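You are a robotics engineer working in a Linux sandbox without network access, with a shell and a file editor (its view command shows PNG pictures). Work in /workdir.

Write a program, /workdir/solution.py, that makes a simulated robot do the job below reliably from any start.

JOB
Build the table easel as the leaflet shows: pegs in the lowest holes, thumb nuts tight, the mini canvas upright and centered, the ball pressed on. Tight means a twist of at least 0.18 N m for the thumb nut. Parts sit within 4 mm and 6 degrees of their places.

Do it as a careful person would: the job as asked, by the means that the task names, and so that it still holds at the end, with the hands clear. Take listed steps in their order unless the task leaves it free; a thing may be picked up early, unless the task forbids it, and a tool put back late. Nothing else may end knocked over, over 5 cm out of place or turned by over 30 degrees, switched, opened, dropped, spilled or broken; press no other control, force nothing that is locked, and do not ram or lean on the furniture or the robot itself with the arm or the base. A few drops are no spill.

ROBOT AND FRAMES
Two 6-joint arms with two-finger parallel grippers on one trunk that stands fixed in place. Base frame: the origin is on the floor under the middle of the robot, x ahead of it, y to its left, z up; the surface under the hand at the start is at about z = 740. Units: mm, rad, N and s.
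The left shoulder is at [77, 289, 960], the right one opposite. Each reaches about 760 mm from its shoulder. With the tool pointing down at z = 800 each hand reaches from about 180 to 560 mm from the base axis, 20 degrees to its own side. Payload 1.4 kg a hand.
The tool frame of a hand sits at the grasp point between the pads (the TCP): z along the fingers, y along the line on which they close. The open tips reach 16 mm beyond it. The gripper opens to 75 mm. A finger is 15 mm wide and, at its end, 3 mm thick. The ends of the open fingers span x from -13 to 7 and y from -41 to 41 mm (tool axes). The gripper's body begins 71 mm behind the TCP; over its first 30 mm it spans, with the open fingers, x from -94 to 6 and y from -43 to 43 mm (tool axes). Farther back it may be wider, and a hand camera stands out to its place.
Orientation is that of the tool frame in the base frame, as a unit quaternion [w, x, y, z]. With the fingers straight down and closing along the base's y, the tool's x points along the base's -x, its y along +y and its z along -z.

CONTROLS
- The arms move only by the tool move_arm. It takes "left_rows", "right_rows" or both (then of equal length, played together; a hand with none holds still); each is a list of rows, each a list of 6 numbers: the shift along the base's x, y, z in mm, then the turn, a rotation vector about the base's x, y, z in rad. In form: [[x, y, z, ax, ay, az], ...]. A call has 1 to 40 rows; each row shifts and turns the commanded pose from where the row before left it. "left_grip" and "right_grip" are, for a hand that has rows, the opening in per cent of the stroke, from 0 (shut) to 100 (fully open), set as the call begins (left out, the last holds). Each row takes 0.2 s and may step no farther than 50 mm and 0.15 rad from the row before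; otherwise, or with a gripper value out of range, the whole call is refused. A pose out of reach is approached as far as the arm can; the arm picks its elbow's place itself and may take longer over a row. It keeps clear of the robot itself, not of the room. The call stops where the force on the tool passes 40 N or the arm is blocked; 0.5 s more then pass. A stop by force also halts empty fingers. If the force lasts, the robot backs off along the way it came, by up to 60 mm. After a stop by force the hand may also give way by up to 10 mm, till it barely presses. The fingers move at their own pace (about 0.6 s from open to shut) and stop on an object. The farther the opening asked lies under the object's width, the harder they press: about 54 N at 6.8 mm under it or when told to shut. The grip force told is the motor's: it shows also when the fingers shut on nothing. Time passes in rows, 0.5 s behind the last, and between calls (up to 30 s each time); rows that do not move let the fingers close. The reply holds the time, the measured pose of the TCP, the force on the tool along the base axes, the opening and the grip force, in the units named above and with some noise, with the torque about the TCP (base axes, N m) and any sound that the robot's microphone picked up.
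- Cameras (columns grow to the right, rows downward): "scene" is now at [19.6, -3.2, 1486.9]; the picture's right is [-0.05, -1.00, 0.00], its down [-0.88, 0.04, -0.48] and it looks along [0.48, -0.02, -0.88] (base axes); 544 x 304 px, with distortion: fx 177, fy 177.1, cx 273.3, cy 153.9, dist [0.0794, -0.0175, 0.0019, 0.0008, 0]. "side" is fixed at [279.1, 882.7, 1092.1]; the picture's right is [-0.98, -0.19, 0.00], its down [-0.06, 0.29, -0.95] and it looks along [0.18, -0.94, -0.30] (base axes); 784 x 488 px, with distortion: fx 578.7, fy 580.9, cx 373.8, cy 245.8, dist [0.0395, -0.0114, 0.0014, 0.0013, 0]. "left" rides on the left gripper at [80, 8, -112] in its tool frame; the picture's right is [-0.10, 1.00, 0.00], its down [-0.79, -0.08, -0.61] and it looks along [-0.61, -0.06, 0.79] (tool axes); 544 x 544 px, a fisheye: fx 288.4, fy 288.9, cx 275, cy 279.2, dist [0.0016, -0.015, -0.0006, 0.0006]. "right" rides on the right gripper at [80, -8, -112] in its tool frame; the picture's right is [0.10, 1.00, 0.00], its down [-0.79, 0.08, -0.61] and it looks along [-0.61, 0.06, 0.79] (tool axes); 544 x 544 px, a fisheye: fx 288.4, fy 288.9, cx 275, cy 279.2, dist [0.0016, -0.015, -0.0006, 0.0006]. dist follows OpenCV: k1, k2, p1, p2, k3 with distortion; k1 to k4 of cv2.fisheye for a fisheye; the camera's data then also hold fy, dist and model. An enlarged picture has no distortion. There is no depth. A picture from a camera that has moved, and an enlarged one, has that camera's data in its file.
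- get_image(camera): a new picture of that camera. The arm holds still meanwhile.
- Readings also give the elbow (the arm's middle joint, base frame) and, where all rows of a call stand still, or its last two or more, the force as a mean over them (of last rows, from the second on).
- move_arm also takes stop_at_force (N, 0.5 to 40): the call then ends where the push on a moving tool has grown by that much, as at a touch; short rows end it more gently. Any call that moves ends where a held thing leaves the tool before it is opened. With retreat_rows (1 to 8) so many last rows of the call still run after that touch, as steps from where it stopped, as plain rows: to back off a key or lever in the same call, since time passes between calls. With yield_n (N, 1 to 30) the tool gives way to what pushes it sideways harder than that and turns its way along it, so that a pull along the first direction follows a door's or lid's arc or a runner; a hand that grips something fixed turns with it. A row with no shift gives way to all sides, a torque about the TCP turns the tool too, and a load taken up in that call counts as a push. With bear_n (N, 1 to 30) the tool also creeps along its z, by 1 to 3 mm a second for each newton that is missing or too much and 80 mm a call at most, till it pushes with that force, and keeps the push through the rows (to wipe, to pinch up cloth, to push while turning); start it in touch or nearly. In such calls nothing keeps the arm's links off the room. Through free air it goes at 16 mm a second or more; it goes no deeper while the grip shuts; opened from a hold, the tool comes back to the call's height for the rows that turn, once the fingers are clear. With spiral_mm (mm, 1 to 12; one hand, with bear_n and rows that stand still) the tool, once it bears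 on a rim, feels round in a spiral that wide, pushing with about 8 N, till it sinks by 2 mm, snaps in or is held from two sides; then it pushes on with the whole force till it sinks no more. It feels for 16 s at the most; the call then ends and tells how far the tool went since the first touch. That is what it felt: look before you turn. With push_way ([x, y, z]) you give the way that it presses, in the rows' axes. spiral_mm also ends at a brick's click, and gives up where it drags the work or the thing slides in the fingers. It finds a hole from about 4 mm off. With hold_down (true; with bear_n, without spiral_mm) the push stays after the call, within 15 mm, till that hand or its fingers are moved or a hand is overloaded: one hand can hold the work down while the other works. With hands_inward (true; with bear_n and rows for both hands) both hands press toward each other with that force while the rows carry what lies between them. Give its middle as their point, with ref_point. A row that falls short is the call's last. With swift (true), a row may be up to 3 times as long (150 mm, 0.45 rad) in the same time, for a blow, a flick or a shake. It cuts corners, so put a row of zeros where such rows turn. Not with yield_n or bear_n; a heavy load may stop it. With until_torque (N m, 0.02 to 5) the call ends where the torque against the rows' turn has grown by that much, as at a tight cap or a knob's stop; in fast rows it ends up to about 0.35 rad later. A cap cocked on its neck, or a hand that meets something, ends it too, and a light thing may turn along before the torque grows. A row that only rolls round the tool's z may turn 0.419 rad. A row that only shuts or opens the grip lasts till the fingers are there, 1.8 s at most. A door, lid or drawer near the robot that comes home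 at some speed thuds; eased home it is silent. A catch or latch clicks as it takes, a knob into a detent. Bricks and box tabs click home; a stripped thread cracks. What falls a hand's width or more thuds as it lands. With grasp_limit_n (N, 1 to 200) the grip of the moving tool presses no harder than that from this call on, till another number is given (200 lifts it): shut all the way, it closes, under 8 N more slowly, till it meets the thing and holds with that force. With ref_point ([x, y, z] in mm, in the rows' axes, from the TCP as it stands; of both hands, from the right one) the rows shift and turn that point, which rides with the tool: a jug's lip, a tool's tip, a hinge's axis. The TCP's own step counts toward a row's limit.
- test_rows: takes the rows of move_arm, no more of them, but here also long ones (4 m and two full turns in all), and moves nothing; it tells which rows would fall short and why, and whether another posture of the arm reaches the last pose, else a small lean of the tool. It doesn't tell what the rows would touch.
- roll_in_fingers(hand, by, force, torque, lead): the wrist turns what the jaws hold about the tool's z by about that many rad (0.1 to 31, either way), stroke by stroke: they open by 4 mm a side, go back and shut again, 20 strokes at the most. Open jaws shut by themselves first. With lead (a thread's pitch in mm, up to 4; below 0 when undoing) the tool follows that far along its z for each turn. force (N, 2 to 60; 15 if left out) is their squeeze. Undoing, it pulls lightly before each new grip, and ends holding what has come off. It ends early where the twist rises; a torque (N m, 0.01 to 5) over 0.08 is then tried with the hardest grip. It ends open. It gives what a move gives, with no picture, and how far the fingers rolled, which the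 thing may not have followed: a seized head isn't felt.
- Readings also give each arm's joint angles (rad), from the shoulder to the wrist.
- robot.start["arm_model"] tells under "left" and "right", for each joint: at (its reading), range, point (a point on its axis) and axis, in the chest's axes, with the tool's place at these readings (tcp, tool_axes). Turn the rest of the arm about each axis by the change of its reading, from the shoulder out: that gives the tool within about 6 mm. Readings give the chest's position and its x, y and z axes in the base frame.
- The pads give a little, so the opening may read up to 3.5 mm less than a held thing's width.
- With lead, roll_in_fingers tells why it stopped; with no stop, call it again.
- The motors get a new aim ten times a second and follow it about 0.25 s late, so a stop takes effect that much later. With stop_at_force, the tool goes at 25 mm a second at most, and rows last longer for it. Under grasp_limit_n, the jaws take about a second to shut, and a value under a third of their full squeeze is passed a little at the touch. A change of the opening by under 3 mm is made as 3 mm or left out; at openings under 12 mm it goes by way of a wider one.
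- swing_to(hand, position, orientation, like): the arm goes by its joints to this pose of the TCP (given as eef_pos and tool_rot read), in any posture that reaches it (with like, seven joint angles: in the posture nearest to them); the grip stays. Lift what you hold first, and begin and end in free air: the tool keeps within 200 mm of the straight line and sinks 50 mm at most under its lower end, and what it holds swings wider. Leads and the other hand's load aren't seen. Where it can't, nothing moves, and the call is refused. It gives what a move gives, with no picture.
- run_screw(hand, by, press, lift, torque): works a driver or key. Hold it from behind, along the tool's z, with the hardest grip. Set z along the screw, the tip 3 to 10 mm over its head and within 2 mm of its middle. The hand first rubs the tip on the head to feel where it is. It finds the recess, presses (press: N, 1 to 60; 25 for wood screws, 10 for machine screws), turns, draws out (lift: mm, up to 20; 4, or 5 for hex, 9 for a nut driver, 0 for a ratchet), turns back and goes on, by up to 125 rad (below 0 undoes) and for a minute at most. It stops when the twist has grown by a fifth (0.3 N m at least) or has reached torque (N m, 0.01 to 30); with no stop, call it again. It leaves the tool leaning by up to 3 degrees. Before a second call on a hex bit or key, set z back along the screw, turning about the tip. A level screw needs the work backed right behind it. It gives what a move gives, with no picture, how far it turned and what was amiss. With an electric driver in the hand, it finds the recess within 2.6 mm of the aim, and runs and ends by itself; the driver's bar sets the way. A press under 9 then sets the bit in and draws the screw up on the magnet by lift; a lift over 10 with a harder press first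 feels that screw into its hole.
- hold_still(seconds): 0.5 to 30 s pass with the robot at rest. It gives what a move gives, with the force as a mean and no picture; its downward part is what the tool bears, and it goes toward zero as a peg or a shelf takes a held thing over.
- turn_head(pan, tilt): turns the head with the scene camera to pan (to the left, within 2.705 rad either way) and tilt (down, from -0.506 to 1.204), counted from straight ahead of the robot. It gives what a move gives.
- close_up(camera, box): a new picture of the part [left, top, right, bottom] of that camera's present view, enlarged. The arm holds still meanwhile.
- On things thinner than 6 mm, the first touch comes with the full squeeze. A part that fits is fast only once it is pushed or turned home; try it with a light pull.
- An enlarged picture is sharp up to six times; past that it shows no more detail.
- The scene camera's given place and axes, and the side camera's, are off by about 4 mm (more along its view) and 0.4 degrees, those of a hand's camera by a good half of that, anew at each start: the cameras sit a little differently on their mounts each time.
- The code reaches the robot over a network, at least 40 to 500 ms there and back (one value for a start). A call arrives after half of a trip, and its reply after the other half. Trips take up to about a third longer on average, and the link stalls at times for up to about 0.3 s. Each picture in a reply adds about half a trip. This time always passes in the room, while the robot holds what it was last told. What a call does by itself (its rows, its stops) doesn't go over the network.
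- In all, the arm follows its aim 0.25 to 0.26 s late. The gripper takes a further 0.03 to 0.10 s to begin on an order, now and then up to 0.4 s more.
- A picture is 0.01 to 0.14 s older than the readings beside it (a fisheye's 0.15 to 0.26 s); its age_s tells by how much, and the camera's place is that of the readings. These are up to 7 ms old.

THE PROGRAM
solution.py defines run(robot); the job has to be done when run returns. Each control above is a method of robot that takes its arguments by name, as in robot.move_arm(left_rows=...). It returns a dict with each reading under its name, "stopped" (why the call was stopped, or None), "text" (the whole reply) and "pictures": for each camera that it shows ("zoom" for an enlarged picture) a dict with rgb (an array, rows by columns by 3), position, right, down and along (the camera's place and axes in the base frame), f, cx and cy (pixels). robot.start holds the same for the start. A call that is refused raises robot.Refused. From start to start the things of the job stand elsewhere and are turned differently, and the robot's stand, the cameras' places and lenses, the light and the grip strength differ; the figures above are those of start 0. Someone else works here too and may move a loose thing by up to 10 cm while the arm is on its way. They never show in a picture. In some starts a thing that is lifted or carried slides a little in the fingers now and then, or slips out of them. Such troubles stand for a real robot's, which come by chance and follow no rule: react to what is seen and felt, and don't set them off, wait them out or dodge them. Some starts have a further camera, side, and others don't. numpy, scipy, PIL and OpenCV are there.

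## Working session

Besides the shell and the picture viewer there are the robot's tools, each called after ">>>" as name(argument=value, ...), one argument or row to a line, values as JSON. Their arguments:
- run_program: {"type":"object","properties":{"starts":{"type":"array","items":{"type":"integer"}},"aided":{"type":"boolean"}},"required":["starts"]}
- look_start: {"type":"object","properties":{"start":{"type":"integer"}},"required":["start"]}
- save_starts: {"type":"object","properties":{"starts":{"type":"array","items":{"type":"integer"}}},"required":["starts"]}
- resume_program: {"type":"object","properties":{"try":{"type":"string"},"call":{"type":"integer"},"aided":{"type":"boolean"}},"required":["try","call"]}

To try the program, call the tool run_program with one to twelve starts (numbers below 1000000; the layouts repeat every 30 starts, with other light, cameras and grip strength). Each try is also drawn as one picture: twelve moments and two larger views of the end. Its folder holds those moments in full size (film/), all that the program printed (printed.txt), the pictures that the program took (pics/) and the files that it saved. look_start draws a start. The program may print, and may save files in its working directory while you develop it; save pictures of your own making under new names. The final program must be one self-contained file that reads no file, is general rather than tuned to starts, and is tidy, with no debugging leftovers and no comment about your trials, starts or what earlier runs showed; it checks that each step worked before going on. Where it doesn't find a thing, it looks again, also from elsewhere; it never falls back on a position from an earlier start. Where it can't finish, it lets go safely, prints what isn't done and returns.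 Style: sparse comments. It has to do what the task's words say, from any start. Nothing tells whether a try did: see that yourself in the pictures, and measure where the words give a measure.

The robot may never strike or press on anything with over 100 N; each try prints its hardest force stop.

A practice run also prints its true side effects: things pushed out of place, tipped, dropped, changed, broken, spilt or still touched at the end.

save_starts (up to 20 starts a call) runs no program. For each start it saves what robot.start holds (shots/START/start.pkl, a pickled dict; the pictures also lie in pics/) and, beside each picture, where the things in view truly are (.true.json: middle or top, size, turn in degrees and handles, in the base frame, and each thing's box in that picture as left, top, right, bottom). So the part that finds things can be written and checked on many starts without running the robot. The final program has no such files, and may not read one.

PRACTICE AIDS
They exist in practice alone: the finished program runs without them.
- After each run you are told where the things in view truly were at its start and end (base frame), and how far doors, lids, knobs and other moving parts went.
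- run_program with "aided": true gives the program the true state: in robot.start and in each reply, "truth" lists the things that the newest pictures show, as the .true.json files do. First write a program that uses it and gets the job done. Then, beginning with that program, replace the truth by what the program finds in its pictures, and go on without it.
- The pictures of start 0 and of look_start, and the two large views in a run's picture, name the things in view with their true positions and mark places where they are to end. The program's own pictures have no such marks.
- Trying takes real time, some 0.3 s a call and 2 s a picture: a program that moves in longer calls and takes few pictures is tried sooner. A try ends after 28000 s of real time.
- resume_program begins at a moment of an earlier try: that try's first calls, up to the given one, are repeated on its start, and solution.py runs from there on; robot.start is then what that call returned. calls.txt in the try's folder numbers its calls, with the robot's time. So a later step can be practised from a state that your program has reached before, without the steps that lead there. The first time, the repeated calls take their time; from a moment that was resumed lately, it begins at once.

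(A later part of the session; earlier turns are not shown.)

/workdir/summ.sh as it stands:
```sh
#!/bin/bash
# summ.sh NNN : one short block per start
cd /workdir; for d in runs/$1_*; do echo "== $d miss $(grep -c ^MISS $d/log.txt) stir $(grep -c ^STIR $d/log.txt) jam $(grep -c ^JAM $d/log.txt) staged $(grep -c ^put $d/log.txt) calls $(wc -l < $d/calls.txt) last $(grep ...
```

>>> run_program(
  starts=[173,175,176,177,178,179,180,182,183,184],
  aided=true,
)

```text
start 173: the program ran to its end; ended at 1749 s after 803 calls; force stops 0; side effects: none; picture: runs/069_start173/film.png
truly, at the start (base frame, mm): easel base middle [544.0, 153.0, 764.0], turned -1.0 degrees; easel upright middle [505.0, 400.0, 748.0], turned 3.0 degrees; ledge peg middle [602.0, -103.0, 747.0], turned -54.0 degrees; easel upright middle [559.0, 394.0, 748.0], turned -11.0 degrees; ledge peg middle [696.0, -157.0, 747.0], turned -20.0 degrees; canvas ledge middle [603.0, -6.0, 750.0], turned 5.0 degrees; cross rail middle [608.0, -242.0, 748.0], turned -98.0 degrees; easel mast middle [446.0, 404.0, 746.0], turned -9.0 degrees; mini canvas middle [687.0, 392.0, 821.0], turned -61.0 degrees; canvas clamp middle [434.0, -155.0, 753.0], turned 72.0 degrees; thumb nut middle [549.0, -127.0, 747.0], turned 125.0 degrees; thumb nut middle [518.0, -282.0, 747.0], turned -51.0 degrees; mast ball middle [416.0, -5.0, 751.0], turned -55.0 degrees; peg holder middle [460.0, -250.0, 755.0], turned -90.0 degrees; wine charm box middle [480.0, -690.0, 753.0], turned -82.0 degrees
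truly, at the end (base frame, mm): easel base middle [509.0, 151.0, 764.0], turned 29.0 degrees; easel upright middle [571.0, 173.0, 848.0], turned 28.0 degrees; ledge peg middle [463.0, 100.0, 803.0], turned 35.0 degrees; easel upright middle [457.0, 110.0, 848.0], turned 29.0 degrees; ledge peg middle [577.0, 162.0, 803.0], turned 35.0 degrees; canvas ledge middle [524.0, 125.0, 821.0], turned 29.0 degrees; cross rail middle [508.0, 153.0, 916.0], turned 29.0 degrees; easel mast middle [511.0, 149.0, 887.0], turned 29.0 degrees; mini canvas middle [521.0, 128.0, 898.0], turned 29.0 degrees; canvas clamp middle [508.0, 152.0, 976.0], turned 29.0 degrees; thumb nut middle [450.0, 123.0, 931.0], turned -173.0 degrees; thumb nut middle [564.0, 186.0, 931.0], turned -131.0 degrees; mast ball middle [499.0, 170.0, 1014.0], turned -10.0 degrees; peg holder middle [460.0, -250.0, 755.0], turned -90.0 degrees; wine charm box middle [480.0, -690.0, 753.0], turned -82.0 degrees

start 175: the program ran to its end; ended at 2122 s after 843 calls; force stops 0; side effects: none; picture: runs/069_start175/film.png
truly, at the start (base frame, mm): easel base middle [523.0, 85.0, 764.0], turned 89.0 degrees; easel upright middle [413.0, 375.0, 748.0], turned -5.0 degrees; ledge peg middle [320.0, -28.0, 747.0], turned -54.0 degrees; easel upright middle [468.0, 329.0, 748.0], turned -6.0 degrees; ledge peg middle [603.0, -181.0, 747.0], turned 155.0 degrees; canvas ledge middle [441.0, -105.0, 750.0], turned -1.0 degrees; cross rail middle [446.0, -168.0, 748.0], turned 180.0 degrees; easel mast middle [323.0, 341.0, 746.0], turned -11.0 degrees; mini canvas middle [565.0, 347.0, 821.0], turned -104.0 degrees; canvas clamp middle [538.0, -269.0, 753.0], turned 52.0 degrees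; thumb nut middle [405.0, -372.0, 747.0], turned 162.0 degrees; thumb nut middle [427.0, -265.0, 747.0], turned -140.0 degrees; mast ball middle [652.0, -43.0, 751.0], turned 73.0 degrees; peg holder middle [360.0, -300.0, 755.0], turned -90.0 degrees; canvas holder middle [566.0, 347.0, 755.0], turned -104.0 degrees
truly, at the end (base frame, mm): easel base middle [449.0, -10.0, 764.0], turned 105.0 degrees; easel upright middle [476.0, -70.0, 848.0], turned 105.0 degrees; ledge peg middle [489.0, -67.0, 803.0], turned 98.0 degrees; easel upright middle [443.0, 56.0, 848.0], turned 103.0 degrees; ledge peg middle [455.0, 58.0, 803.0], turned 99.0 degrees; canvas ledge middle [478.0, -3.0, 821.0], turned 105.0 degrees; cross rail middle [447.0, -11.0, 916.0], turned -75.0 degrees; easel mast middle [452.0, -9.0, 887.0], turned 105.0 degrees; mini canvas middle [474.0, -4.0, 898.0], turned 105.0 degrees; canvas clamp middle [448.0, -11.0, 976.0], turned 105.0 degrees; thumb nut middle [462.0, -74.0, 931.0], turned -106.0 degrees; thumb nut middle [428.0, 52.0, 931.0], turned 141.0 degrees; mast ball middle [428.0, -16.0, 1014.0], turned 84.0 degrees; peg holder middle [360.0, -300.0, 755.0], turned -90.0 degrees; wine charm box middle [380.0, -740.0, 753.0], turned -82.0 degrees; canvas holder middle [565.0, 347.0, 755.0], turned -104.0 degrees

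start 176: the program ran to its end; ended at 1792 s after 737 calls; force stops 0; side effects: none; picture: runs/069_start176/film.png
truly, at the start (base frame, mm): easel base middle [300.0, 160.0, 764.0], turned 4.0 degrees; easel upright middle [313.0, 359.0, 748.0], turned -9.0 degrees; ledge peg middle [458.0, -243.0, 747.0], turned 173.0 degrees; easel upright middle [382.0, 382.0, 748.0], turned -14.0 degrees; ledge peg middle [327.0, -173.0, 747.0], turned -171.0 degrees; canvas ledge middle [329.0, -28.0, 750.0], turned -171.0 degrees; cross rail middle [574.0, -10.0, 748.0], turned -83.0 degrees; easel mast middle [248.0, 447.0, 746.0], turned 7.0 degrees; mini canvas middle [499.0, 429.0, 821.0], turned -105.0 degrees; canvas clamp middle [550.0, -215.0, 753.0], turned -172.0 degrees; thumb nut middle [486.0, -51.0, 747.0], turned -51.0 degrees; thumb nut middle [443.0, -163.0, 747.0], turned -169.0 degrees; mast ball middle [481.0, 162.0, 751.0], turned -37.0 degrees; peg holder middle [260.0, -250.0, 755.0], turned -90.0 degrees; canvas holder middle [500.0, 429.0, 755.0], turned -105.0 degrees; wine charm box middle [280.0, -690.0, 753.0], turned -82.0 degrees
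truly, at the end (base frame, mm): easel base middle [331.0, 24.0, 764.0], turned 164.0 degrees; easel upright middle [272.0, 53.0, 848.0], turned -18.0 degrees; ledge peg middle [400.0, 28.0, 803.0], turned 156.0 degrees; easel upright middle [397.0, 17.0, 848.0], turned -18.0 degrees; ledge peg middle [276.0, 65.0, 803.0], turned 158.0 degrees; canvas ledge middle [340.0, 53.0, 821.0], turned 164.0 degrees; cross rail middle [331.0, 22.0, 916.0], turned -16.0 degrees; easel mast middle [332.0, 27.0, 887.0], turned -16.0 degrees; mini canvas middle [338.0, 50.0, 898.0], turned 163.0 degrees; canvas clamp middle [332.0, 22.0, 976.0], turned 164.0 degrees; thumb nut middle [393.0, 3.0, 931.0], turned 126.0 degrees; thumb nut middle [268.0, 39.0, 931.0], turned -77.0 degrees; mast ball middle [326.0, 3.0, 1014.0], turned -77.0 degrees; wine charm box middle [280.0, -690.0, 753.0], turned -82.0 degrees; peg holder middle [260.0, -250.0, 755.0], turned -90.0 degrees; canvas holder middle [500.0, 429.0, 755.0], turned -105.0 degrees

start 177: the program ran to its end; ended at 2268 s after 953 calls; force stops 0; side effects: none; picture: runs/069_start177/film.png
truly, at the start (base frame, mm): easel base middle [523.0, 64.0, 764.0], turned -86.0 degrees; easel upright middle [470.0, 326.0, 748.0], turned -6.0 degrees; ledge peg middle [647.0, -245.0, 747.0], turned -32.0 degrees; easel upright middle [568.0, 310.0, 748.0], turned 9.0 degrees; ledge peg middle [504.0, -378.0, 747.0], turned 174.0 degrees; canvas ledge middle [498.0, -226.0, 750.0], turned -87.0 degrees; cross rail middle [372.0, 4.0, 748.0], turned 104.0 degrees; easel mast middle [403.0, 341.0, 746.0], turned 6.0 degrees; mini canvas middle [733.0, 329.0, 821.0], turned -113.0 degrees; canvas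 clamp middle [625.0, -105.0, 753.0], turned 6.0 degrees; thumb nut middle [559.0, -375.0, 747.0], turned -105.0 degrees; thumb nut middle [587.0, -272.0, 747.0], turned 122.0 degrees; mast ball middle [574.0, -197.0, 751.0], turned -11.0 degrees; peg holder middle [410.0, -350.0, 755.0], turned -90.0 degrees; wine charm box middle [430.0, -790.0, 753.0], turned -82.0 degrees
truly, at the end (base frame, mm): easel base middle [419.0, -140.0, 764.0], turned 86.0 degrees; easel upright middle [425.0, -206.0, 848.0], turned 85.0 degrees; ledge peg middle [446.0, -77.0, 803.0], turned 89.0 degrees; easel upright middle [434.0, -76.0, 848.0], turned 84.0 degrees; ledge peg middle [437.0, -207.0, 803.0], turned 92.0 degrees; canvas ledge middle [449.0, -142.0, 821.0], turned 86.0 degrees; cross rail middle [417.0, -141.0, 916.0], turned 86.0 degrees; easel mast middle [422.0, -141.0, 887.0], turned 86.0 degrees; mini canvas middle [445.0, -140.0, 898.0], turned 86.0 degrees; canvas clamp middle [418.0, -140.0, 976.0], turned 86.0 degrees; thumb nut middle [410.0, -205.0, 931.0], turned 67.0 degrees; thumb nut middle [420.0, -75.0, 931.0], turned -177.0 degrees; mast ball middle [398.0, -139.0, 1015.0], turned -5.0 degrees; peg holder middle [410.0, -350.0, 755.0], turned -90.0 degrees

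start 178: the program ran to its end; ended at 2309 s after 875 calls; force stops 0; side effects: none; picture: runs/069_start178/film.png
truly, at the start (base frame, mm): easel base middle [566.0, 212.0, 764.0], turned -102.0 degrees; easel upright middle [464.0, 542.0, 748.0], turned 2.0 degrees; ledge peg middle [671.0, -166.0, 747.0], turned 44.0 degrees; easel upright middle [513.0, 503.0, 748.0], turned -4.0 degrees; ledge peg middle [697.0, -34.0, 747.0], turned 85.0 degrees; canvas ledge middle [530.0, 37.0, 750.0], turned 0.0 degrees; cross rail middle [368.0, 70.0, 748.0], turned 91.0 degrees; easel mast middle [394.0, 456.0, 746.0], turned -11.0 degrees; mini canvas middle [696.0, 527.0, 821.0], turned -73.0 degrees; canvas clamp middle [475.0, -86.0, 753.0], turned -96.0 degrees; thumb nut middle [614.0, -69.0, 747.0], turned 144.0 degrees; thumb nut middle [503.0, -159.0, 747.0], turned -39.0 degrees; mast ball middle [384.0, 291.0, 751.0], turned 166.0 degrees; peg holder middle [410.0, -150.0, 755.0], turned -90.0 degrees; wine charm box middle [430.0, -590.0, 753.0], turned -82.0 degrees; varnish jar middle [430.0, -690.0, 760.0], turned -90.0 degrees
truly, at the end (base frame, mm): easel base middle [418.0, 75.0, 764.0], turned 89.0 degrees; easel upright middle [430.0, 140.0, 848.0], turned 88.0 degrees; ledge peg middle [439.0, 10.0, 803.0], turned 87.0 degrees; easel upright middle [428.0, 10.0, 848.0], turned 88.0 degrees; ledge peg middle [442.0, 140.0, 803.0], turned 96.0 degrees; canvas ledge middle [448.0, 75.0, 821.0], turned 89.0 degrees; cross rail middle [416.0, 75.0, 916.0], turned 89.0 degrees; easel mast middle [421.0, 75.0, 887.0], turned 89.0 degrees; mini canvas middle [444.0, 75.0, 898.0], turned 89.0 degrees; canvas clamp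 middle [417.0, 75.0, 976.0], turned 89.0 degrees; thumb nut middle [415.0, 141.0, 931.0], turned -173.0 degrees; thumb nut middle [413.0, 10.0, 931.0], turned -1.0 degrees; mast ball middle [397.0, 76.0, 1015.0], turned 103.0 degrees; wine charm box middle [430.0, -590.0, 753.0], turned -82.0 degrees; varnish jar middle [430.0, -690.0, 760.0], turned -90.0 degrees; brush box middle [540.0, -630.0, 751.0], turned -92.0 degrees

start 179: the program ran to its end; ended at 1725 s after 764 calls; force stops 0; side effects: none; picture: runs/069_start179/film.png
truly, at the start (base frame, mm): easel base middle [485.0, 225.0, 764.0], turned -6.0 degrees; easel upright middle [394.0, 461.0, 748.0], turned -5.0 degrees; ledge peg middle [407.0, 93.0, 747.0], turned 130.0 degrees; easel upright middle [456.0, 510.0, 748.0], turned 6.0 degrees; ledge peg middle [312.0, 48.0, 747.0], turned -39.0 degrees; canvas ledge middle [469.0, 29.0, 750.0], turned -1.0 degrees; cross rail middle [477.0, -45.0, 748.0], turned 5.0 degrees; easel mast middle [323.0, 531.0, 746.0], turned -8.0 degrees; mini canvas middle [577.0, 562.0, 821.0], turned -108.0 degrees; canvas clamp middle [565.0, -109.0, 753.0], turned -93.0 degrees; thumb nut middle [311.0, 254.0, 747.0], turned -66.0 degrees; thumb nut middle [546.0, -191.0, 747.0], turned 167.0 degrees; mast ball middle [673.0, 264.0, 751.0], turned 121.0 degrees; wine charm box middle [380.0, -590.0, 753.0], turned -82.0 degrees; peg holder middle [360.0, -150.0, 755.0], turned -90.0 degrees; varnish jar middle [380.0, -690.0, 760.0], turned -90.0 degrees
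truly, at the end (base frame, mm): easel base middle [411.0, 219.0, 764.0], turned -165.0 degrees; easel upright middle [345.0, 213.0, 848.0], turned 13.0 degrees; ledge peg middle [342.0, 225.0, 803.0], turned -160.0 degrees; easel upright middle [471.0, 246.0, 848.0], turned 13.0 degrees; ledge peg middle [468.0, 258.0, 803.0], turned -170.0 degrees; canvas ledge middle [404.0, 248.0, 821.0], turned -165.0 degrees; cross rail middle [411.0, 217.0, 916.0], turned 15.0 degrees; easel mast middle [410.0, 222.0, 887.0], turned 15.0 degrees; mini canvas middle [405.0, 244.0, 898.0], turned -165.0 degrees; canvas clamp middle [412.0, 218.0, 976.0], turned -165.0 degrees; thumb nut middle [474.0, 232.0, 931.0], turned -145.0 degrees; thumb nut middle [349.0, 198.0, 931.0], turned 140.0 degrees; mast ball middle [416.0, 198.0, 1014.0], turned 148.0 degrees; wine charm box middle [380.0, -590.0, 753.0], turned -82.0 degrees; varnish jar middle [380.0, -690.0, 760.0], turned -90.0 degrees; brush box middle [490.0, -630.0, 751.0], turned -92.0 degrees

start 180: the program ran to its end; ended at 2006 s after 854 calls; force stops 0; side effects: none; picture: runs/069_start180/film.png
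truly, at the start (base frame, mm): easel base middle [558.0, 5.0, 764.0], turned 171.0 degrees; easel upright middle [430.0, 271.0, 748.0], turned 2.0 degrees; ledge peg middle [523.0, -274.0, 747.0], turned -21.0 degrees; easel upright middle [465.0, 286.0, 748.0], turned 0.0 degrees; ledge peg middle [379.0, -59.0, 747.0], turned 47.0 degrees; canvas ledge middle [422.0, -468.0, 750.0], turned 13.0 degrees; cross rail middle [606.0, -392.0, 748.0], turned -120.0 degrees; easel mast middle [350.0, 282.0, 746.0], turned 9.0 degrees; mini canvas middle [553.0, 322.0, 821.0], turned -78.0 degrees; canvas clamp middle [584.0, -149.0, 753.0], turned -62.0 degrees; thumb nut middle [455.0, -226.0, 747.0], turned 110.0 degrees; thumb nut middle [311.0, -239.0, 747.0], turned -123.0 degrees; mast ball middle [330.0, 52.0, 751.0], turned 50.0 degrees; peg holder middle [360.0, -350.0, 755.0], turned -90.0 degrees; wine charm box middle [380.0, -790.0, 753.0], turned -82.0 degrees
truly, at the end (base frame, mm): easel base middle [370.0, 23.0, 764.0], turned 88.0 degrees; easel upright middle [384.0, 87.0, 848.0], turned 86.0 degrees; ledge peg middle [396.0, 86.0, 803.0], turned 92.0 degrees; easel upright middle [379.0, -42.0, 848.0], turned 87.0 degrees; ledge peg middle [391.0, -43.0, 803.0], turned 110.0 degrees; canvas ledge middle [400.0, 22.0, 821.0], turned 88.0 degrees; cross rail middle [369.0, 23.0, 916.0], turned -92.0 degrees; easel mast middle [373.0, 23.0, 887.0], turned 88.0 degrees; mini canvas middle [396.0, 21.0, 898.0], turned 88.0 degrees; canvas clamp middle [370.0, 22.0, 976.0], turned 88.0 degrees; thumb nut middle [364.0, -42.0, 931.0], turned 156.0 degrees; thumb nut middle [369.0, 88.0, 931.0], turned -98.0 degrees; mast ball middle [349.0, 24.0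, 1015.0], turned -37.0 degrees; peg holder middle [360.0, -350.0, 755.0], turned -90.0 degrees; canvas holder middle [551.0, 321.0, 755.0], turned -78.0 degrees; wine charm box middle [380.0, -790.0, 753.0], turned -82.0 degrees

start 182: the program ran to its end; ended at 1649 s after 743 calls; force stops 0; side effects: none; picture: runs/069_start182/film.png
truly, at the start (base frame, mm): easel base middle [517.0, 111.0, 764.0], turned -87.0 degrees; easel upright middle [418.0, 458.0, 748.0], turned -3.0 degrees; ledge peg middle [388.0, -104.0, 747.0], turned 152.0 degrees; easel upright middle [565.0, 393.0, 748.0], turned -6.0 degrees; ledge peg middle [440.0, -213.0, 747.0], turned 76.0 degrees; canvas ledge middle [533.0, -51.0, 750.0], turned 3.0 degrees; cross rail middle [580.0, -152.0, 748.0], turned -13.0 degrees; easel mast middle [347.0, 341.0, 746.0], turned -3.0 degrees; mini canvas middle [720.0, 381.0, 821.0], turned -85.0 degrees; canvas clamp middle [296.0, -122.0, 753.0], turned -178.0 degrees; thumb nut middle [362.0, -42.0, 747.0], turned -45.0 degrees; thumb nut middle [469.0, -362.0, 747.0], turned -4.0 degrees; mast ball middle [523.0, -291.0, 751.0], turned -48.0 degrees; peg holder middle [360.0, -250.0, 755.0], turned -90.0 degrees
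truly, at the end (base frame, mm): easel base middle [386.0, 92.0, 764.0], turned -180.0 degrees; easel upright middle [451.0, 103.0, 848.0], turned -1.0 degrees; ledge peg middle [321.0, 114.0, 803.0], turned 173.0 degrees; easel upright middle [321.0, 102.0, 848.0], turned -2.0 degrees; ledge peg middle [452.0, 115.0, 803.0], turned 172.0 degrees; canvas ledge middle [386.0, 122.0, 821.0], turned -180.0 degrees; cross rail middle [386.0, 89.0, 916.0], turned 0.0 degrees; easel mast middle [387.0, 94.0, 887.0], turned 0.0 degrees; mini canvas middle [386.0, 117.0, 898.0], turned -180.0 degrees; canvas clamp middle [387.0, 90.0, 976.0], turned -180.0 degrees; thumb nut middle [451.0, 88.0, 931.0], turned -143.0 degrees; thumb nut middle [321.0, 87.0, 931.0], turned -57.0 degrees; mast ball middle [387.0, 70.0, 1014.0], turned -11.0 degrees; peg holder middle [360.0, -250.0, 755.0], turned -90.0 degrees; wine charm box middle [380.0, -690.0, 753.0], turned -82.0 degrees

start 183: the program ran to its end; ended at 1910 s after 786 calls; force stops 0; side effects: none; picture: runs/069_start183/film.png
truly, at the start (base frame, mm): easel base middle [486.0, 133.0, 764.0], turned -156.0 degrees; easel upright middle [363.0, 415.0, 748.0], turned 0.0 degrees; ledge peg middle [492.0, -23.0, 747.0], turned -146.0 degrees; easel upright middle [435.0, 426.0, 748.0], turned 24.0 degrees; ledge peg middle [395.0, -168.0, 747.0], turned 33.0 degrees; canvas ledge middle [410.0, -91.0, 750.0], turned 179.0 degrees; cross rail middle [527.0, -323.0, 748.0], turned 169.0 degrees; easel mast middle [302.0, 468.0, 746.0], turned 3.0 degrees; mini canvas middle [600.0, 466.0, 821.0], turned -121.0 degrees; canvas clamp middle [589.0, -82.0, 753.0], turned 146.0 degrees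; thumb nut middle [445.0, -241.0, 747.0], turned -155.0 degrees; thumb nut middle [311.0, -10.0, 747.0], turned 108.0 degrees; mast ball middle [389.0, -231.0, 751.0], turned 161.0 degrees; peg holder middle [310.0, -200.0, 755.0], turned -90.0 degrees; canvas holder middle [601.0, 466.0, 755.0], turned -121.0 degrees
truly, at the end (base frame, mm): easel base middle [329.0, 54.0, 764.0], turned 170.0 degrees; easel upright middle [266.0, 76.0, 848.0], turned -11.0 degrees; ledge peg middle [268.0, 89.0, 803.0], turned 173.0 degrees; easel upright middle [395.0, 54.0, 848.0], turned -12.0 degrees; ledge peg middle [397.0, 66.0, 803.0], turned 164.0 degrees; canvas ledge middle [334.0, 84.0, 821.0], turned 170.0 degrees; cross rail middle [329.0, 52.0, 916.0], turned 170.0 degrees; easel mast middle [329.0, 57.0, 887.0], turned -10.0 degrees; mini canvas middle [334.0, 79.0, 898.0], turned 170.0 degrees; canvas clamp middle [328.0, 53.0, 976.0], turned 170.0 degrees; thumb nut middle [392.0, 39.0, 931.0], turned -76.0 degrees; thumb nut middle [264.0, 62.0, 931.0], turned -128.0 degrees; mast ball middle [325.0, 33.0, 1015.0], turned -180.0 degrees; wine charm box middle [330.0, -640.0, 753.0], turned -82.0 degrees; varnish jar middle [330.0, -740.0, 760.0], turned -90.0 degrees; brush box middle [440.0, -680.0, 751.0], turned -92.0 degrees

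start 184: the program ran to its end; ended at 1756 s after 833 calls; force stops 0; side effects: none; picture: runs/069_start184/film.png
truly, at the start (base frame, mm): easel base middle [564.0, 191.0, 764.0], turned -1.0 degrees; easel upright middle [504.0, 469.0, 748.0], turned -1.0 degrees; ledge peg middle [318.0, 257.0, 747.0], turned 81.0 degrees; easel upright middle [440.0, 514.0, 748.0], turned 10.0 degrees; ledge peg middle [305.0, -113.0, 747.0], turned -107.0 degrees; canvas ledge middle [332.0, 25.0, 750.0], turned -91.0 degrees; cross rail middle [476.0, 38.0, 748.0], turned -20.0 degrees; easel mast middle [368.0, 565.0, 746.0], turned 1.0 degrees; mini canvas middle [652.0, 498.0, 821.0], turned -114.0 degrees; canvas clamp middle [604.0, -154.0, 753.0], turned 76.0 degrees; thumb nut middle [432.0, -110.0, 747.0], turned 76.0 degrees; thumb nut middle [584.0, -245.0, 747.0], turned 10.0 degrees; mast ball middle [540.0, -67.0, 751.0], turned -75.0 degrees; wine charm box middle [380.0, -590.0, 753.0], turned -82.0 degrees; peg holder middle [360.0, -150.0, 755.0], turned -90.0 degrees; varnish jar middle [380.0, -690.0, 760.0], turned -90.0 degrees
truly, at the end (base frame, mm): easel base middle [409.0, 25.0, 764.0], turned 164.0 degrees; easel upright middle [474.0, 17.0, 848.0], turned -18.0 degrees; ledge peg middle [478.0, 29.0, 803.0], turned 159.0 degrees; easel upright middle [349.0, 54.0, 848.0], turned -18.0 degrees; ledge peg middle [353.0, 66.0, 803.0], turned 157.0 degrees; canvas ledge middle [418.0, 54.0, 821.0], turned 164.0 degrees; cross rail middle [409.0, 23.0, 916.0], turned -16.0 degrees; easel mast middle [409.0, 28.0, 887.0], turned -16.0 degrees; mini canvas middle [418.0, 49.0, 898.0], turned 164.0 degrees; canvas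 clamp middle [409.0, 24.0, 976.0], turned 164.0 degrees; thumb nut middle [470.0, 3.0, 931.0], turned 54.0 degrees; thumb nut middle [345.0, 39.0, 931.0], turned -62.0 degrees; mast ball middle [403.0, 4.0, 1014.0], turned -77.0 degrees; wine charm box middle [380.0, -590.0, 753.0], turned -82.0 degrees; varnish jar middle [380.0, -690.0, 760.0], turned -90.0 degrees; brush box middle [490.0, -630.0, 751.0], turned -92.0 degrees
```

```bash
cd /workdir && ./summ.sh 069 6
```

```text
== runs/069_start173 miss 0 stir 0 jam 0 staged 5 calls 803 last 15 ball 1255 154
743:DONE 1255 154
VERDICT upright[0,1,0] upright[0,1,0] peg[0,-1,0] peg[0,-2,0] ledge[1,0,-1] rail[0,2,1] nut[0,1,1] nut[0,1,1] mast[1,2,0] canvas[-1,3,-1] clamp[0,3,-1] ball[0,4,-2]
== runs/069_start175 miss 0 stir 2 jam 6 staged 4 calls 843 last 15 ball 1418 184
610:RESEAT canvas right 1.2883816438379225 False
648:   # 711 move_arm stopped in row 4 (right hand): the held thing left the tool; the commanded pose is now t
649:TROUBLE the right arm was stopped: stopped in row 4 (right hand): the held thing left the tool; the comman
823:DONE 1418 184
VERDICT upright[0,1,0] upright[0,0,0] peg[0,-2,0] peg[-1,-2,0] ledge[-1,0,-1] rail[0,2,1] nut[0,1,1] nut[0,1,1] mast[0,2,0] canvas[-1,3,-1] clamp[-1,3,-1] ball[0,4,-2]
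== runs/069_start176 miss 0 stir 2 jam 1 staged 2 calls 737 last 15 ball 1249 153
146:   # 82 move_arm stopped in row 8 (right hand): the held thing left the tool; the commanded pose is now th
147:TROUBLE the right arm was stopped: stopped in row 8 (right hand): the held thing left the tool; the comman
729:DONE 1249 153
VERDICT upright[0,0,0] upright[0,0,0] peg[0,-1,0] peg[-1,-2,-1] ledge[-1,0,-1] rail[-1,1,1] nut[0,0,1] nut[0,0,1] mast[0,2,0] canvas[0,2,-1] clamp[-2,4,-1] ball[-1,4,-2]
== runs/069_start177 miss 0 stir 4 jam 7 staged 7 calls 953 last 15 ball 1537 194
322:TROUBLE the ledge isn't where it was 
678:RESEAT canvas right 1.0849757676833298 False
713:RESEAT canvas right 1.1327617232772385 True
895:DONE 1537 194
VERDICT upright[0,1,0] upright[0,1,0] peg[-1,-1,0] peg[0,-1,0] ledge[0,0,-1] rail[-1,1,1] nut[0,1,1] nut[0,0,1] mast[-1,2,0] canvas[2,3,-1] clamp[0,3,-1] ball[0,3,-1]
== runs/069_start178 miss 0 stir 0 jam 3 staged 6 calls 875 last 15 ball 1463 194
303:RESEAT peg left 14.776621736755253 False
311:TROUBLE the peg isn't to be seen in its place 
339:RESEAT peg left 14.252045333466802 False
677:RESEAT canvas left 1.4327662519440483 False
717:   # 734 move_arm stopped in row 3 (left hand): the held thing left the tool; the commanded pose is now th
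719:TROUBLE the fingers missed the clamp 
VERDICT upright[0,0,0] upright[0,1,0] peg[0,0,0] peg[0,-1,0] ledge[1,0,-1] rail[0,2,1] nut[0,1,1] nut[1,1,1] mast[0,2,0] canvas[0,3,-1] clamp[0,3,-1] ball[1,3,-1]
== runs/069_start179 miss 0 stir 1 jam 0 staged 3 calls 764 last 15 ball 1255 148
101:TROUBLE the left hand's camera doesn't find the parts where the head saw them 
812:DONE 1255 148
VERDICT upright[0,1,0] upright[0,0,0] peg[0,-1,0] peg[0,-2,0] ledge[-1,0,-1] rail[1,1,1] nut[1,1,1] nut[0,1,1] mast[0,2,0] canvas[-1,3,-1] clamp[-1,3,-1] ball[1,4,-2]
== runs/069_start180 miss 1 stir 3 jam 6 staged 5 calls 854 last 15 ball 1377 167
630:RESEAT canvas right 1.5973556123550163 False
801:DONE 1377 167
VERDICT upright[0,0,0] upright[-1,0,0] peg[0,-2,0] peg[-1,-2,0] ledge[0,0,-1] rail[0,1,1] nut[0,1,1] nut[0,0,1] mast[0,2,0] canvas[-1,3,-1] clamp[-1,2,-1] ball[0,3,-1]
== runs/069_start182 miss 0 stir 1 jam 4 staged 2 calls 743 last 15 ball 1186 136
733:DONE 1186 136
VERDICT upright[0,1,0] upright[0,2,0] peg[-1,-1,0] peg[0,0,0] ledge[0,0,-1] rail[0,3,1] nut[0,1,1] nut[0,2,1] mast[-1,3,0] canvas[0,4,-1] clamp[-1,4,-1] ball[-1,4,-2]
== runs/069_start183 miss 0 stir 2 jam 6 staged 3 calls 786 last 15 ball 1319 162
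215:TROUBLE no free way for the left arm 
757:DONE 1319 162
VERDICT upright[0,0,0] upright[1,1,0] peg[0,-2,0] peg[1,-2,0] ledge[0,0,-1] rail[0,2,1] nut[0,1,1] nut[0,0,1] mast[1,2,0] canvas[-1,3,-1] clamp[1,3,-1] ball[0,3,-1]
== runs/069_start184 miss 0 stir 3 jam 3 staged 4 calls 833 last 15 ball 1277 160
293:   # 289 move_arm stopped in row 4 (right hand): the held thing left the tool; the commanded pose is now t
294:TROUBLE the right arm was stopped: stopped in row 4 (right hand): the held thing left the tool; the comman
785:DONE 1277 160
VERDICT upright[0,1,0] upright[1,0,0] peg[0,-1,0] peg[0,-2,-1] ledge[-1,0,-1] rail[-1,1,1] nut[0,1,1] nut[0,1,1] mast[1,2,0] canvas[-2,3,-1] clamp[0,3,-1] ball[0,4,-2]
```

```bash
cd /workdir && cat head.txt && cat src/i_grips.py src/n_build.py
```

```text
"""Builds the table easel from its kit.

The parts are found by fitting their shapes to the edges in the pictures. Each arm learns the errors of its readings
from its own camera, and every joint is made under the eyes of both hand cameras and checked before the next.
"""


# ---------------------------------------------------------------- where parts are held and where they go

PAD = 8.0
ALL_ROUND = [rot(EZ * a) @ EY for a in np.arange(12) * math.pi / 12]

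# Pad point, closing direction, width and dislike, all in the part's own axes.
GRIPS = {
    "base": [(apply(BEAM, (x, 0, -9)), BEAM[:3, 1], 34, abs(x) / 30) for x in (-35, 0, 35)]
    + [((k * 94, 15, 13), EX, 22, 4) for k in (-1, 1)] + [((0, 68.5, 12), EY, 22, 4)],
    "upright": [((0, 0, z), y, 16, (z - 72) / 60) for z in (72, 95, 125) for y in (EX, EY)],
    "peg": [((0, 0, z), y, w, dislike) for z, w, dislike in ((3, 14, 0), (6.5, 14, 0), (24, 5.5, 3.5))
            for y in ALL_ROUND[::2]] + [((0, 0, 19), EZ, 38, 3)],
    "ledge": [((x, 0, 12), EY, 56, (x / 36) ** 2) for x in (-90, -44, 0, 44, 90)]
    + [((x, 15, 10), EZ, 20, 2) for x in (-40, 0, 40)],
    "rail": [((x, 0, 8), y, w, abs(x) / 30) for x in (-55, -25, 0, 25, 55) for y, w in ((EY, 29), (EZ, 16))],
    "nut": [((0, 0, z), y, 26, (11 - z) / 2) for z in (7, 11) for y in ALL_ROUND] + [((0, 0, 7), EZ, 14, 2)],
    "mast": [((0, 0, z), y, w, abs(z - 128) / 60) for z in (128, 185, 210) for y, w in ((EX, 22), (EY, 12))],
    "canvas": [((x, 0, 133), EY, 18, abs(x) / 35) for x in (-80, -55, -33, 0, 33, 55, 80)],
    "clamp": [((0, y, 19), EX, 50, (y / 24) ** 2) for y in (-23, -12, 0, 12, 23)]
    + [((x, 0, 19), EY, 58, 1 + abs(x) / 18) for x in (-18, 0, 18)] + [((0, -12, 17), EZ, 20, 2)],
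    "ball": [((0, 0, 11), y, 26, 0) for y in ALL_ROUND],
}


def clears_table(T):
    behind_tips = HAND_POINTS[:, 2] < -12
    return table_gaps(HAND_POINTS[behind_tips], HAND_RADII[behind_tips], T) > 3


def grips_for(thing, rough):
    """Tool poses in the part's axes as the fingers come in and once they are shut, with widths and dislikes."""
    T = thing.world()
    down, found = -T[2, :3], []
    skews, pitches = [(0, 0)], np.arange(-8, 9) * 7.5
    if rough:
        pitches = np.r_[pitches, np.outer((-1, 1), (41, 47.5, 50, 52, 55)).ravel()]
        skews += [(k * a, 0) for k in (-1, 1) for a in (12, 24, 32, 40, 47)[:5 if thing.kind == "canvas" else 2]]
        skews += [(0, k * 22) for k in (-1, 1) if thing.kind != "canvas"]
    steepest = np.clip(min(abs(down @ y) for _, y, _, _ in GRIPS[thing.kind]) + 0.05, 0.3, 0.76)
    for point, y, width, dislike in GRIPS[thing.kind]:
        if abs(down @ y) > steepest:
            continue
        z = unit(down - (down @ y) * np.asarray(y))
        for pitch in pitches * DEG:
            for k in (-1, 1):
                shut = frame(point, rot(np.asarray(y) * pitch) @ z, k * np.asarray(y))
                for lean, twist in skews:
                    if thing.kind == "peg" and (twist if width == 14 else lean):
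                        continue
                    skew = pose(R=rot(np.cross(y, z) * lean * DEG) @ rot(z * twist * DEG))
                    coming = shift(*point) @ skew @ inv(shift(*point)) @ shut
                    found.append((coming, shut, width, dislike + abs(pitch) + (abs(lean) + abs(twist)) / 5))
    if not found:
        raise Trouble(f"the {thing.kind} lies so that it can't be taken")
    coming, shut, width, dislike = (np.array(v) for v in zip(*found))
    tips = [(x, y, PAD) for x in (-6, 6) for y in (-1, 1)] * np.c_[np.ones(len(width)), width / 2 + 6,
                                                                   np.ones(len(width))][:, None]
    lowest = apply(T @ coming, tips)[..., 2].min(1) - TABLE
    back = np.maximum(0, 2 - lowest) / np.maximum(-(T @ coming)[:, 2, 2], 0.1)
    for G in (coming, shut):
        G[:, :3, 3] -= G[:, :3, 2] * (PAD + back[:, None])
    ok = (back < 9) & clears_table(T @ coming)
    return coming[ok], shut[ok], width[ok], (dislike + back / 4)[ok]


# How far beside its mouth a part still goes in, and how far it may stand out once it is home.
CAPTURE = dict(upright=1.7, peg=1.3, ledge=2, rail=1.1, nut=1, mast=2.5, canvas=1.6, clamp=2, ball=1.2)
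HIGHEST = dict(upright=1.6, peg=1.9, ledge=2, rail=1.6, nut=2.5, mast=2, canvas=2.2, clamp=2.5, ball=2.5)


class Seat:
    """A part's place on the easel: its equivalent poses in the beam's axes, and the straight way in.

    mouths are the distances from the seat at which its leading point (beam axes, when seated) enters something;
    play is how loosely it sits, about that point; tell is how far from there a camera best sees whether it is home.
    """

    def __init__(self, kind, T, turns, lead, mouths, play, travel=None, out=EZ, side=0):
        self.kind, self.lead, self.mouths, self.play = kind, np.array(lead, float), mouths, play
        self.travel, self.out, self.side, self.capture = travel or mouths[0], out, side, CAPTURE[kind]
        self.span, self.tell = 110 if kind in ("ledge", "rail", "canvas") else 0, 230 if kind == "mast" else 10
        self.details = (-SOCKET_X, SOCKET_X) if kind == "rail" else ()
        self.poses = np.array([T @ turn(EZ, 2 * math.pi * i / turns) for i in range(turns)])
        stops = np.linspace(0, self.travel + 8, max(4, int(self.travel / 22) + 1))
        self.ways = np.stack([moved(self.poses, out * s) for s in stops], 1)

    def runs(self, shut, width):
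        """The different runs of the tool (beam axes) for these grips, a grip of each, and the run by grip and pose."""
        grip, way = np.indices((len(shut), len(self.poses))).reshape(2, -1)
        first, which = distinct(np.c_[(self.poses[way] @ shut[grip]).reshape(-1, 16), width[grip]])
        return self.ways[way[first]] @ shut[grip[first], None], grip[first], which.reshape(len(shut), -1)


def easel_seats():
    hole, shoulder, stud, dowel = (z - SOCKET_DEPTH for z in (42, 148.4, 176, 256))
    ledge, rail_top, foot = hole + 7, shoulder + 16, -SOCKET_DEPTH
    sides = list(enumerate((-SOCKET_X, SOCKET_X)))
    return ([Seat("upright", shift(x, 0, foot), 2, (x, 0, foot), [SOCKET_DEPTH], (0.15, 0.15, 0.4, 0.7, 0.7, 1), side=i)
             for i, x in sides]
            + [Seat("peg", shift(x, -21.2, hole) @ turn(EX, -math.pi / 2), 36, (x, 16.8, hole), [24.8],
                    (0.3, 0.3, 1.5, 1.5, 1.5, 0), out=-EY, side=i) for i, x in sides]
            + [Seat("ledge", shift(0, -LEDGE_HOLES, ledge), 1, (0, 0, ledge), [shoulder - ledge],
                    (0.7, 0.7, 0.7, 2.5, 0.4, 0.5), stud - ledge),
               Seat("rail", shift(0, 0, shoulder), 2, (0, 0, shoulder), [stud - shoulder],
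                    (1.2, 1.5, 0.4, 1, 0.3, 0.7))]
            + [Seat("nut", shift(x, 0, rail_top), 24, (x, 0, rail_top), [stud - rail_top],
                    (1, 1.5, 1.5, 1, 1, 0), side=i) for i, x in sides]
            + [Seat("mast", shift(0, 0, foot), 2, (0, 0, foot), [z - foot for z in (rail_top, ledge + 20, 0)],
                    (0.2, 0.2, 0.5, 0.6, 0.5, 0.8)),
               Seat("canvas", shift(0, -25.7, ledge + 12), 1, (0, -25.7, ledge + 12), [8], (2, 1.5, 0.6, 2, 0.3, 0.7)),
               Seat("clamp", shift(0, -CLAMP_HOLE, ledge + 155), 1, (0, 0, ledge + 162), [dowel - 8.5 - ledge - 162, 7],
                    (1.5, 2, 1.5, 2, 1, 2), dowel - ledge - 155),
               Seat("ball", shift(0, 0, dowel - 8.5), 24, (0, 0, dowel - 8.5), [8.5], (1.5, 2, 1.5, 0, 0, 0))])


SEATS = easel_seats()


# ---------------------------------------------------------------- the job

# How far a nut or the ball may stand out before it is made fast.
HIGHEST_LOOSE = dict(nut=8.5, ball=4.5)
# How far any part may stand out in the end.
ALLOWED = 3.2


class Builder(Planner):
    def get_ready(self):
        for arm in self.arms:
            self.aim_camera(arm)
            arm.follow([PARKED])

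    def get_bearings(self):
        for arm in self.arms:
            arm.forget()
            self.park(arm)
        self.first_survey()
        self.base().loosen()
        for arm in self.arms:
            self.calibrate(arm)
        self.align_head()

    def line_up(self, arm, seat):
        """Brings the held part before its seat and returns the pose to seat it in."""
        thing = arm.held
        for _ in range(3):
            cost, P = self.seat_costs(arm, seat, thing, inv(thing.local())[None], np.array([arm.gap]),
                                      self.guide(seat), -2.5)
            log("line up", cost)
            if cost[0] >= NEVER:
                raise Trouble(f"the {thing.kind} is held badly")
            before = thing.local()
            self.go(arm, arm.joints(self.tool_at(arm, seat, P[0], seat.travel + 18))[0])
            self.check_hold(arm)
            slid = gap_between(before, thing.local())
            if norm(slid[:3]) + 100 * norm(slid[3:]) < 8:
                break
        return P[0]

    def lead_in(self, arm, seat, P, mouths):
        self.at_seat = seat, P
        for mouth in mouths:
            self.thread(arm, seat, P, mouth)
        if seat.kind in HIGHEST_LOOSE:
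            arm.slide(self.tool_at(arm, seat, P, 3 if seat.kind == "nut" else 0), 3, trust=0)
        else:
            self.send_home(arm, seat, P)
        self.release(arm, seat, P)
        self.withdraw(arm)
        self.at_seat = None
        self.find_seated(arm, seat, RIVALS)
        self.dismiss_eye()

    def insert(self, seat):
        arm = next((a for a in self.arms if a.held), None) or self.fetch(seat)
        P = self.line_up(arm, seat)
        self.post_eye(arm, seat, P, seat.mouths[0])
        self.sight(arm, seat, P, seat.mouths[0], 14 if seat.kind == "canvas" else 8)
        save(f"{SEATS.index(seat)}h{self.robot.calls}", self, P=P)
        self.lead_in(arm, seat, P, seat.mouths)

    def reseat(self, seat, afresh):
        """Takes hold of a part that doesn't sit as it should and works it home, if need be from the start."""
        thing, P = self.seated[seat], seat.poses[0]
        plan = self.direct_plan(seat, thing)
        arm = plan.arm
        log("RESEAT", seat.kind, arm.hand, plan.cost, afresh)
        if plan.cost >= NEVER:
            raise Trouble(f"the {seat.kind} can't be taken hold of again")
        self.park(self.other(arm))
        self.go(arm, arm.joints(self.approach(thing.world() @ plan.shut)[2])[0], plan.gap)
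        for step in (1, 0):
            self.find_seated(arm, seat)
            arm.slide(self.approach(thing.world() @ plan.shut)[step], 6, trust=0.4)
        self.close_on(thing, plan)
        del self.seated[seat]
        self.at_seat = seat, P
        self.post_eye(arm, seat, P, 10)
        out = self.sight(arm, seat, P, seat.tell, 8)[1]
        mouths = [m for m in seat.mouths if m < out + 2 or afresh and m == seat.mouths[-1]]
        self.lead_in(arm, seat, P, [] if self.covered(seat) else mouths)

    def covered(self, seat):
        return any(s in self.seated and s.kind != seat.kind for s in SEATS[SEATS.index(seat):])

    def astray(self, seat):
        d = self.offset(self.seated[seat], seat, seat.poses[0])
        if seat.kind == "canvas":
            return abs(d[0]) > 2 or abs(d[1]) > 4 or norm(d[3:]) > 5 * DEG
        return norm(np.cross(d[:3], seat.out)) > 5 or norm(np.cross(d[3:], seat.out)) > 7 * DEG

    def sits_well(self, seat):
        loose = seat.kind in HIGHEST_LOOSE and seat not in self.fastened
        return self.height(seat) < (HIGHEST_LOOSE if loose else HIGHEST)[seat.kind] and not self.astray(seat)

    def adopt(self, seat):
        """Looks whether a part that is lost or in doubt is in its place."""
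        if seat not in self.seated:
            thing = new_thing(seat.kind, self.guide(seat) @ seat.poses[0])
            self.seated[seat] = thing.put(inv(self.base().world()) @ thing.T, self.base())
            self.things.append(thing)
        self.seated[seat].doubted = False
        if not self.inspect(seat):
            self.mistrust(self.seated[seat])
            self.things.remove(self.seated.pop(seat))
            self.survey()

    def install(self, seat):
        lost = seat not in self.seated and not self.loose(seat.kind) and not any(a.held for a in self.arms)
        if lost or seat in self.seated and self.seated[seat].doubted:
            self.adopt(seat)
        if seat not in self.seated:
            if seat.kind == "canvas":
                self.clear(self.lane())
            self.insert(seat)
        self.put_right(seat)
        if seat.kind in HIGHEST_LOOSE and seat not in self.fastened:
            (self.tighten if seat.kind == "nut" else self.press)(seat)

    def put_right(self, seat):
        """Works a part home; one that stands out by less than allowed is left so if it can't be helped."""
        for attempt in range(4):
            if seat.kind == "canvas" or not self.sits_well(seat):
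                self.inspect(seat)
            if self.sits_well(seat):
                return
            if self.height(seat) < ALLOWED and not self.astray(seat):
                if attempt or seat in self.fastened or self.direct_plan(seat, self.seated[seat]).cost >= NEVER:
                    return
            if seat in self.fastened:
                self.fastened.remove(seat)
            elif attempt < 3:
                self.reseat(seat, attempt > 0 or seat.kind != "canvas" and self.astray(seat))
        raise Trouble(f"the {seat.kind} doesn't sit in its place")

    def check(self, seat):
        if seat in self.seated and not self.inspect(seat):
            raise Trouble(f"the {seat.kind} can't be made out in its place")
        self.install(seat)

    def lay_down(self, arm):
        thing = arm.held
        rest = min(resting(thing.kind), key=lambda T: -T[2, :3] @ thing.taken_from[2, :3])
        spots, cost = self.spots(thing, rest if thing.kind == "canvas" else thing.taken_from)
        runs = self.approach(spots @ inv(thing.local()))
        cost = cost + self.reach_cost(arm, runs)
        best = np.argsort(cost)[:60]
        bodies = [t for t in self.things if t is not thing] + self.fixtures
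        cost = cost[best] + self.room_cost(arm, runs[best], np.full(len(best), min(75, arm.gap + 13)), bodies)
        self.put_down(arm, spots[best[cost.argmin()]])
        self.mistrust(thing)

    def back_out(self, arm, seat, P):
        """Draws the held part off the easel; leaves it there if it bears other parts or doesn't come."""
        d = self.offset(arm.held, seat, P)
        out = d[:3] @ seat.out
        if not self.covered(seat) and out < seat.travel + 10:
            # Level first: a part that is cocked on its guides would take the easel along.
            for height in (out + min(seat.span, SOCKET_X) * abs(d[4]), seat.travel + 10):
                arm.slide(self.tool_at(arm, seat, P, max(height, out + 2), d[:3] - out * seat.out), 5, stop_at_force=18)
        if self.covered(seat) or self.offset(arm.held, seat, P)[:3] @ seat.out < seat.mouths[0] - 3:
            self.release(arm, seat, P)
            self.seated[seat].doubted = True

    def free_hands(self, keep=()):
        """Draws the hands back from the work and lays down what they hold, save the kinds to keep."""
        for arm in sorted(self.arms, key=lambda a: a.held is None):
            if arm.held and arm.gap < 2:
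                self.mistrust(arm.held)
                self.things.remove(arm.held)
                arm.held = None
            if arm.held is None and arm.gap < KNOB_GAP - 2:
                arm.set_gap(KNOB_GAP)
            if arm.held and self.at_seat:
                self.back_out(arm, *self.at_seat)
            self.withdraw(arm)
        self.eye = self.at_seat = None
        self.steady.clear()
        for arm in self.arms:
            if arm.held and arm.held.kind not in keep:
                self.park(self.other(arm))
                self.lay_down(arm)

    def persist(self, step, attempts):
        for attempt in range(attempts):
            try:
                if attempt and self.aligned:
                    self.free_hands(["canvas"] * (attempt % 3 > 0))
                    self.survey()
                return step()
            except (Trouble, ValueError, self.robot.Refused) as trouble:
                log("TROUBLE", trouble, "" if isinstance(trouble, Trouble) else traceback.format_exc())
                save(f"t{self.robot.calls}", self)
                if attempt == attempts - 1:
                    raise

    def work(self, steps):
        """Takes the steps in turn, each with its number of attempts, and returns the names of those left undone."""
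        for i, (name, step, attempts) in enumerate(steps):
            try:
                self.persist(step, attempts)
            except Exception as trouble:
                print(f"Stopped while {name}: {trouble}.")
                self.stand_back()
                return [name for name, _, _ in steps[i:]]
        return []

    def building(self):
        return ([("getting ready", self.get_ready, 1), ("taking bearings", self.get_bearings, 6),
                 ("finding the parts", self.survey, 2), ("setting the base down", self.make_site, 12)]
                + [(f"fitting the {s.kind}", partial(self.install, s), 12) for s in SEATS])

    def tidying(self):
        return [("putting the canvas holder back", self.restore_holder, 4)]

    def checking(self):
        return [(f"checking the {s.kind}", partial(self.check, s), 3) for s in SEATS[-3:]]

    def stand_back(self):
        for step in (self.free_hands, *(partial(self.drop_gently, arm) for arm in self.arms),
                     *(partial(self.park, arm) for arm in self.arms)):
            try:
                step()
            except Exception as trouble:
                print(f"While standing back: {trouble}")

    def drop_gently(self, arm):
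        """Lowers what is still held till it rests on something, and lets go."""
        if arm.held:
            arm.slide(moved(arm.T, (TABLE - apply(arm.held.world(), arm.held.shape.verts)[:, 2].min()) * EZ), 5,
                      stop_at_force=8)
            self.let_go(arm)
            self.withdraw(arm)


def run(robot):
    builder = Builder(robot)
    unbuilt = builder.work(builder.building())
    untidy = builder.work(builder.tidying())
    undone = (unbuilt or builder.work(builder.checking())) + untidy
    builder.stand_back()
    print(f"Not done: {', '.join(undone)}." if undone else "The easel is built.")
```

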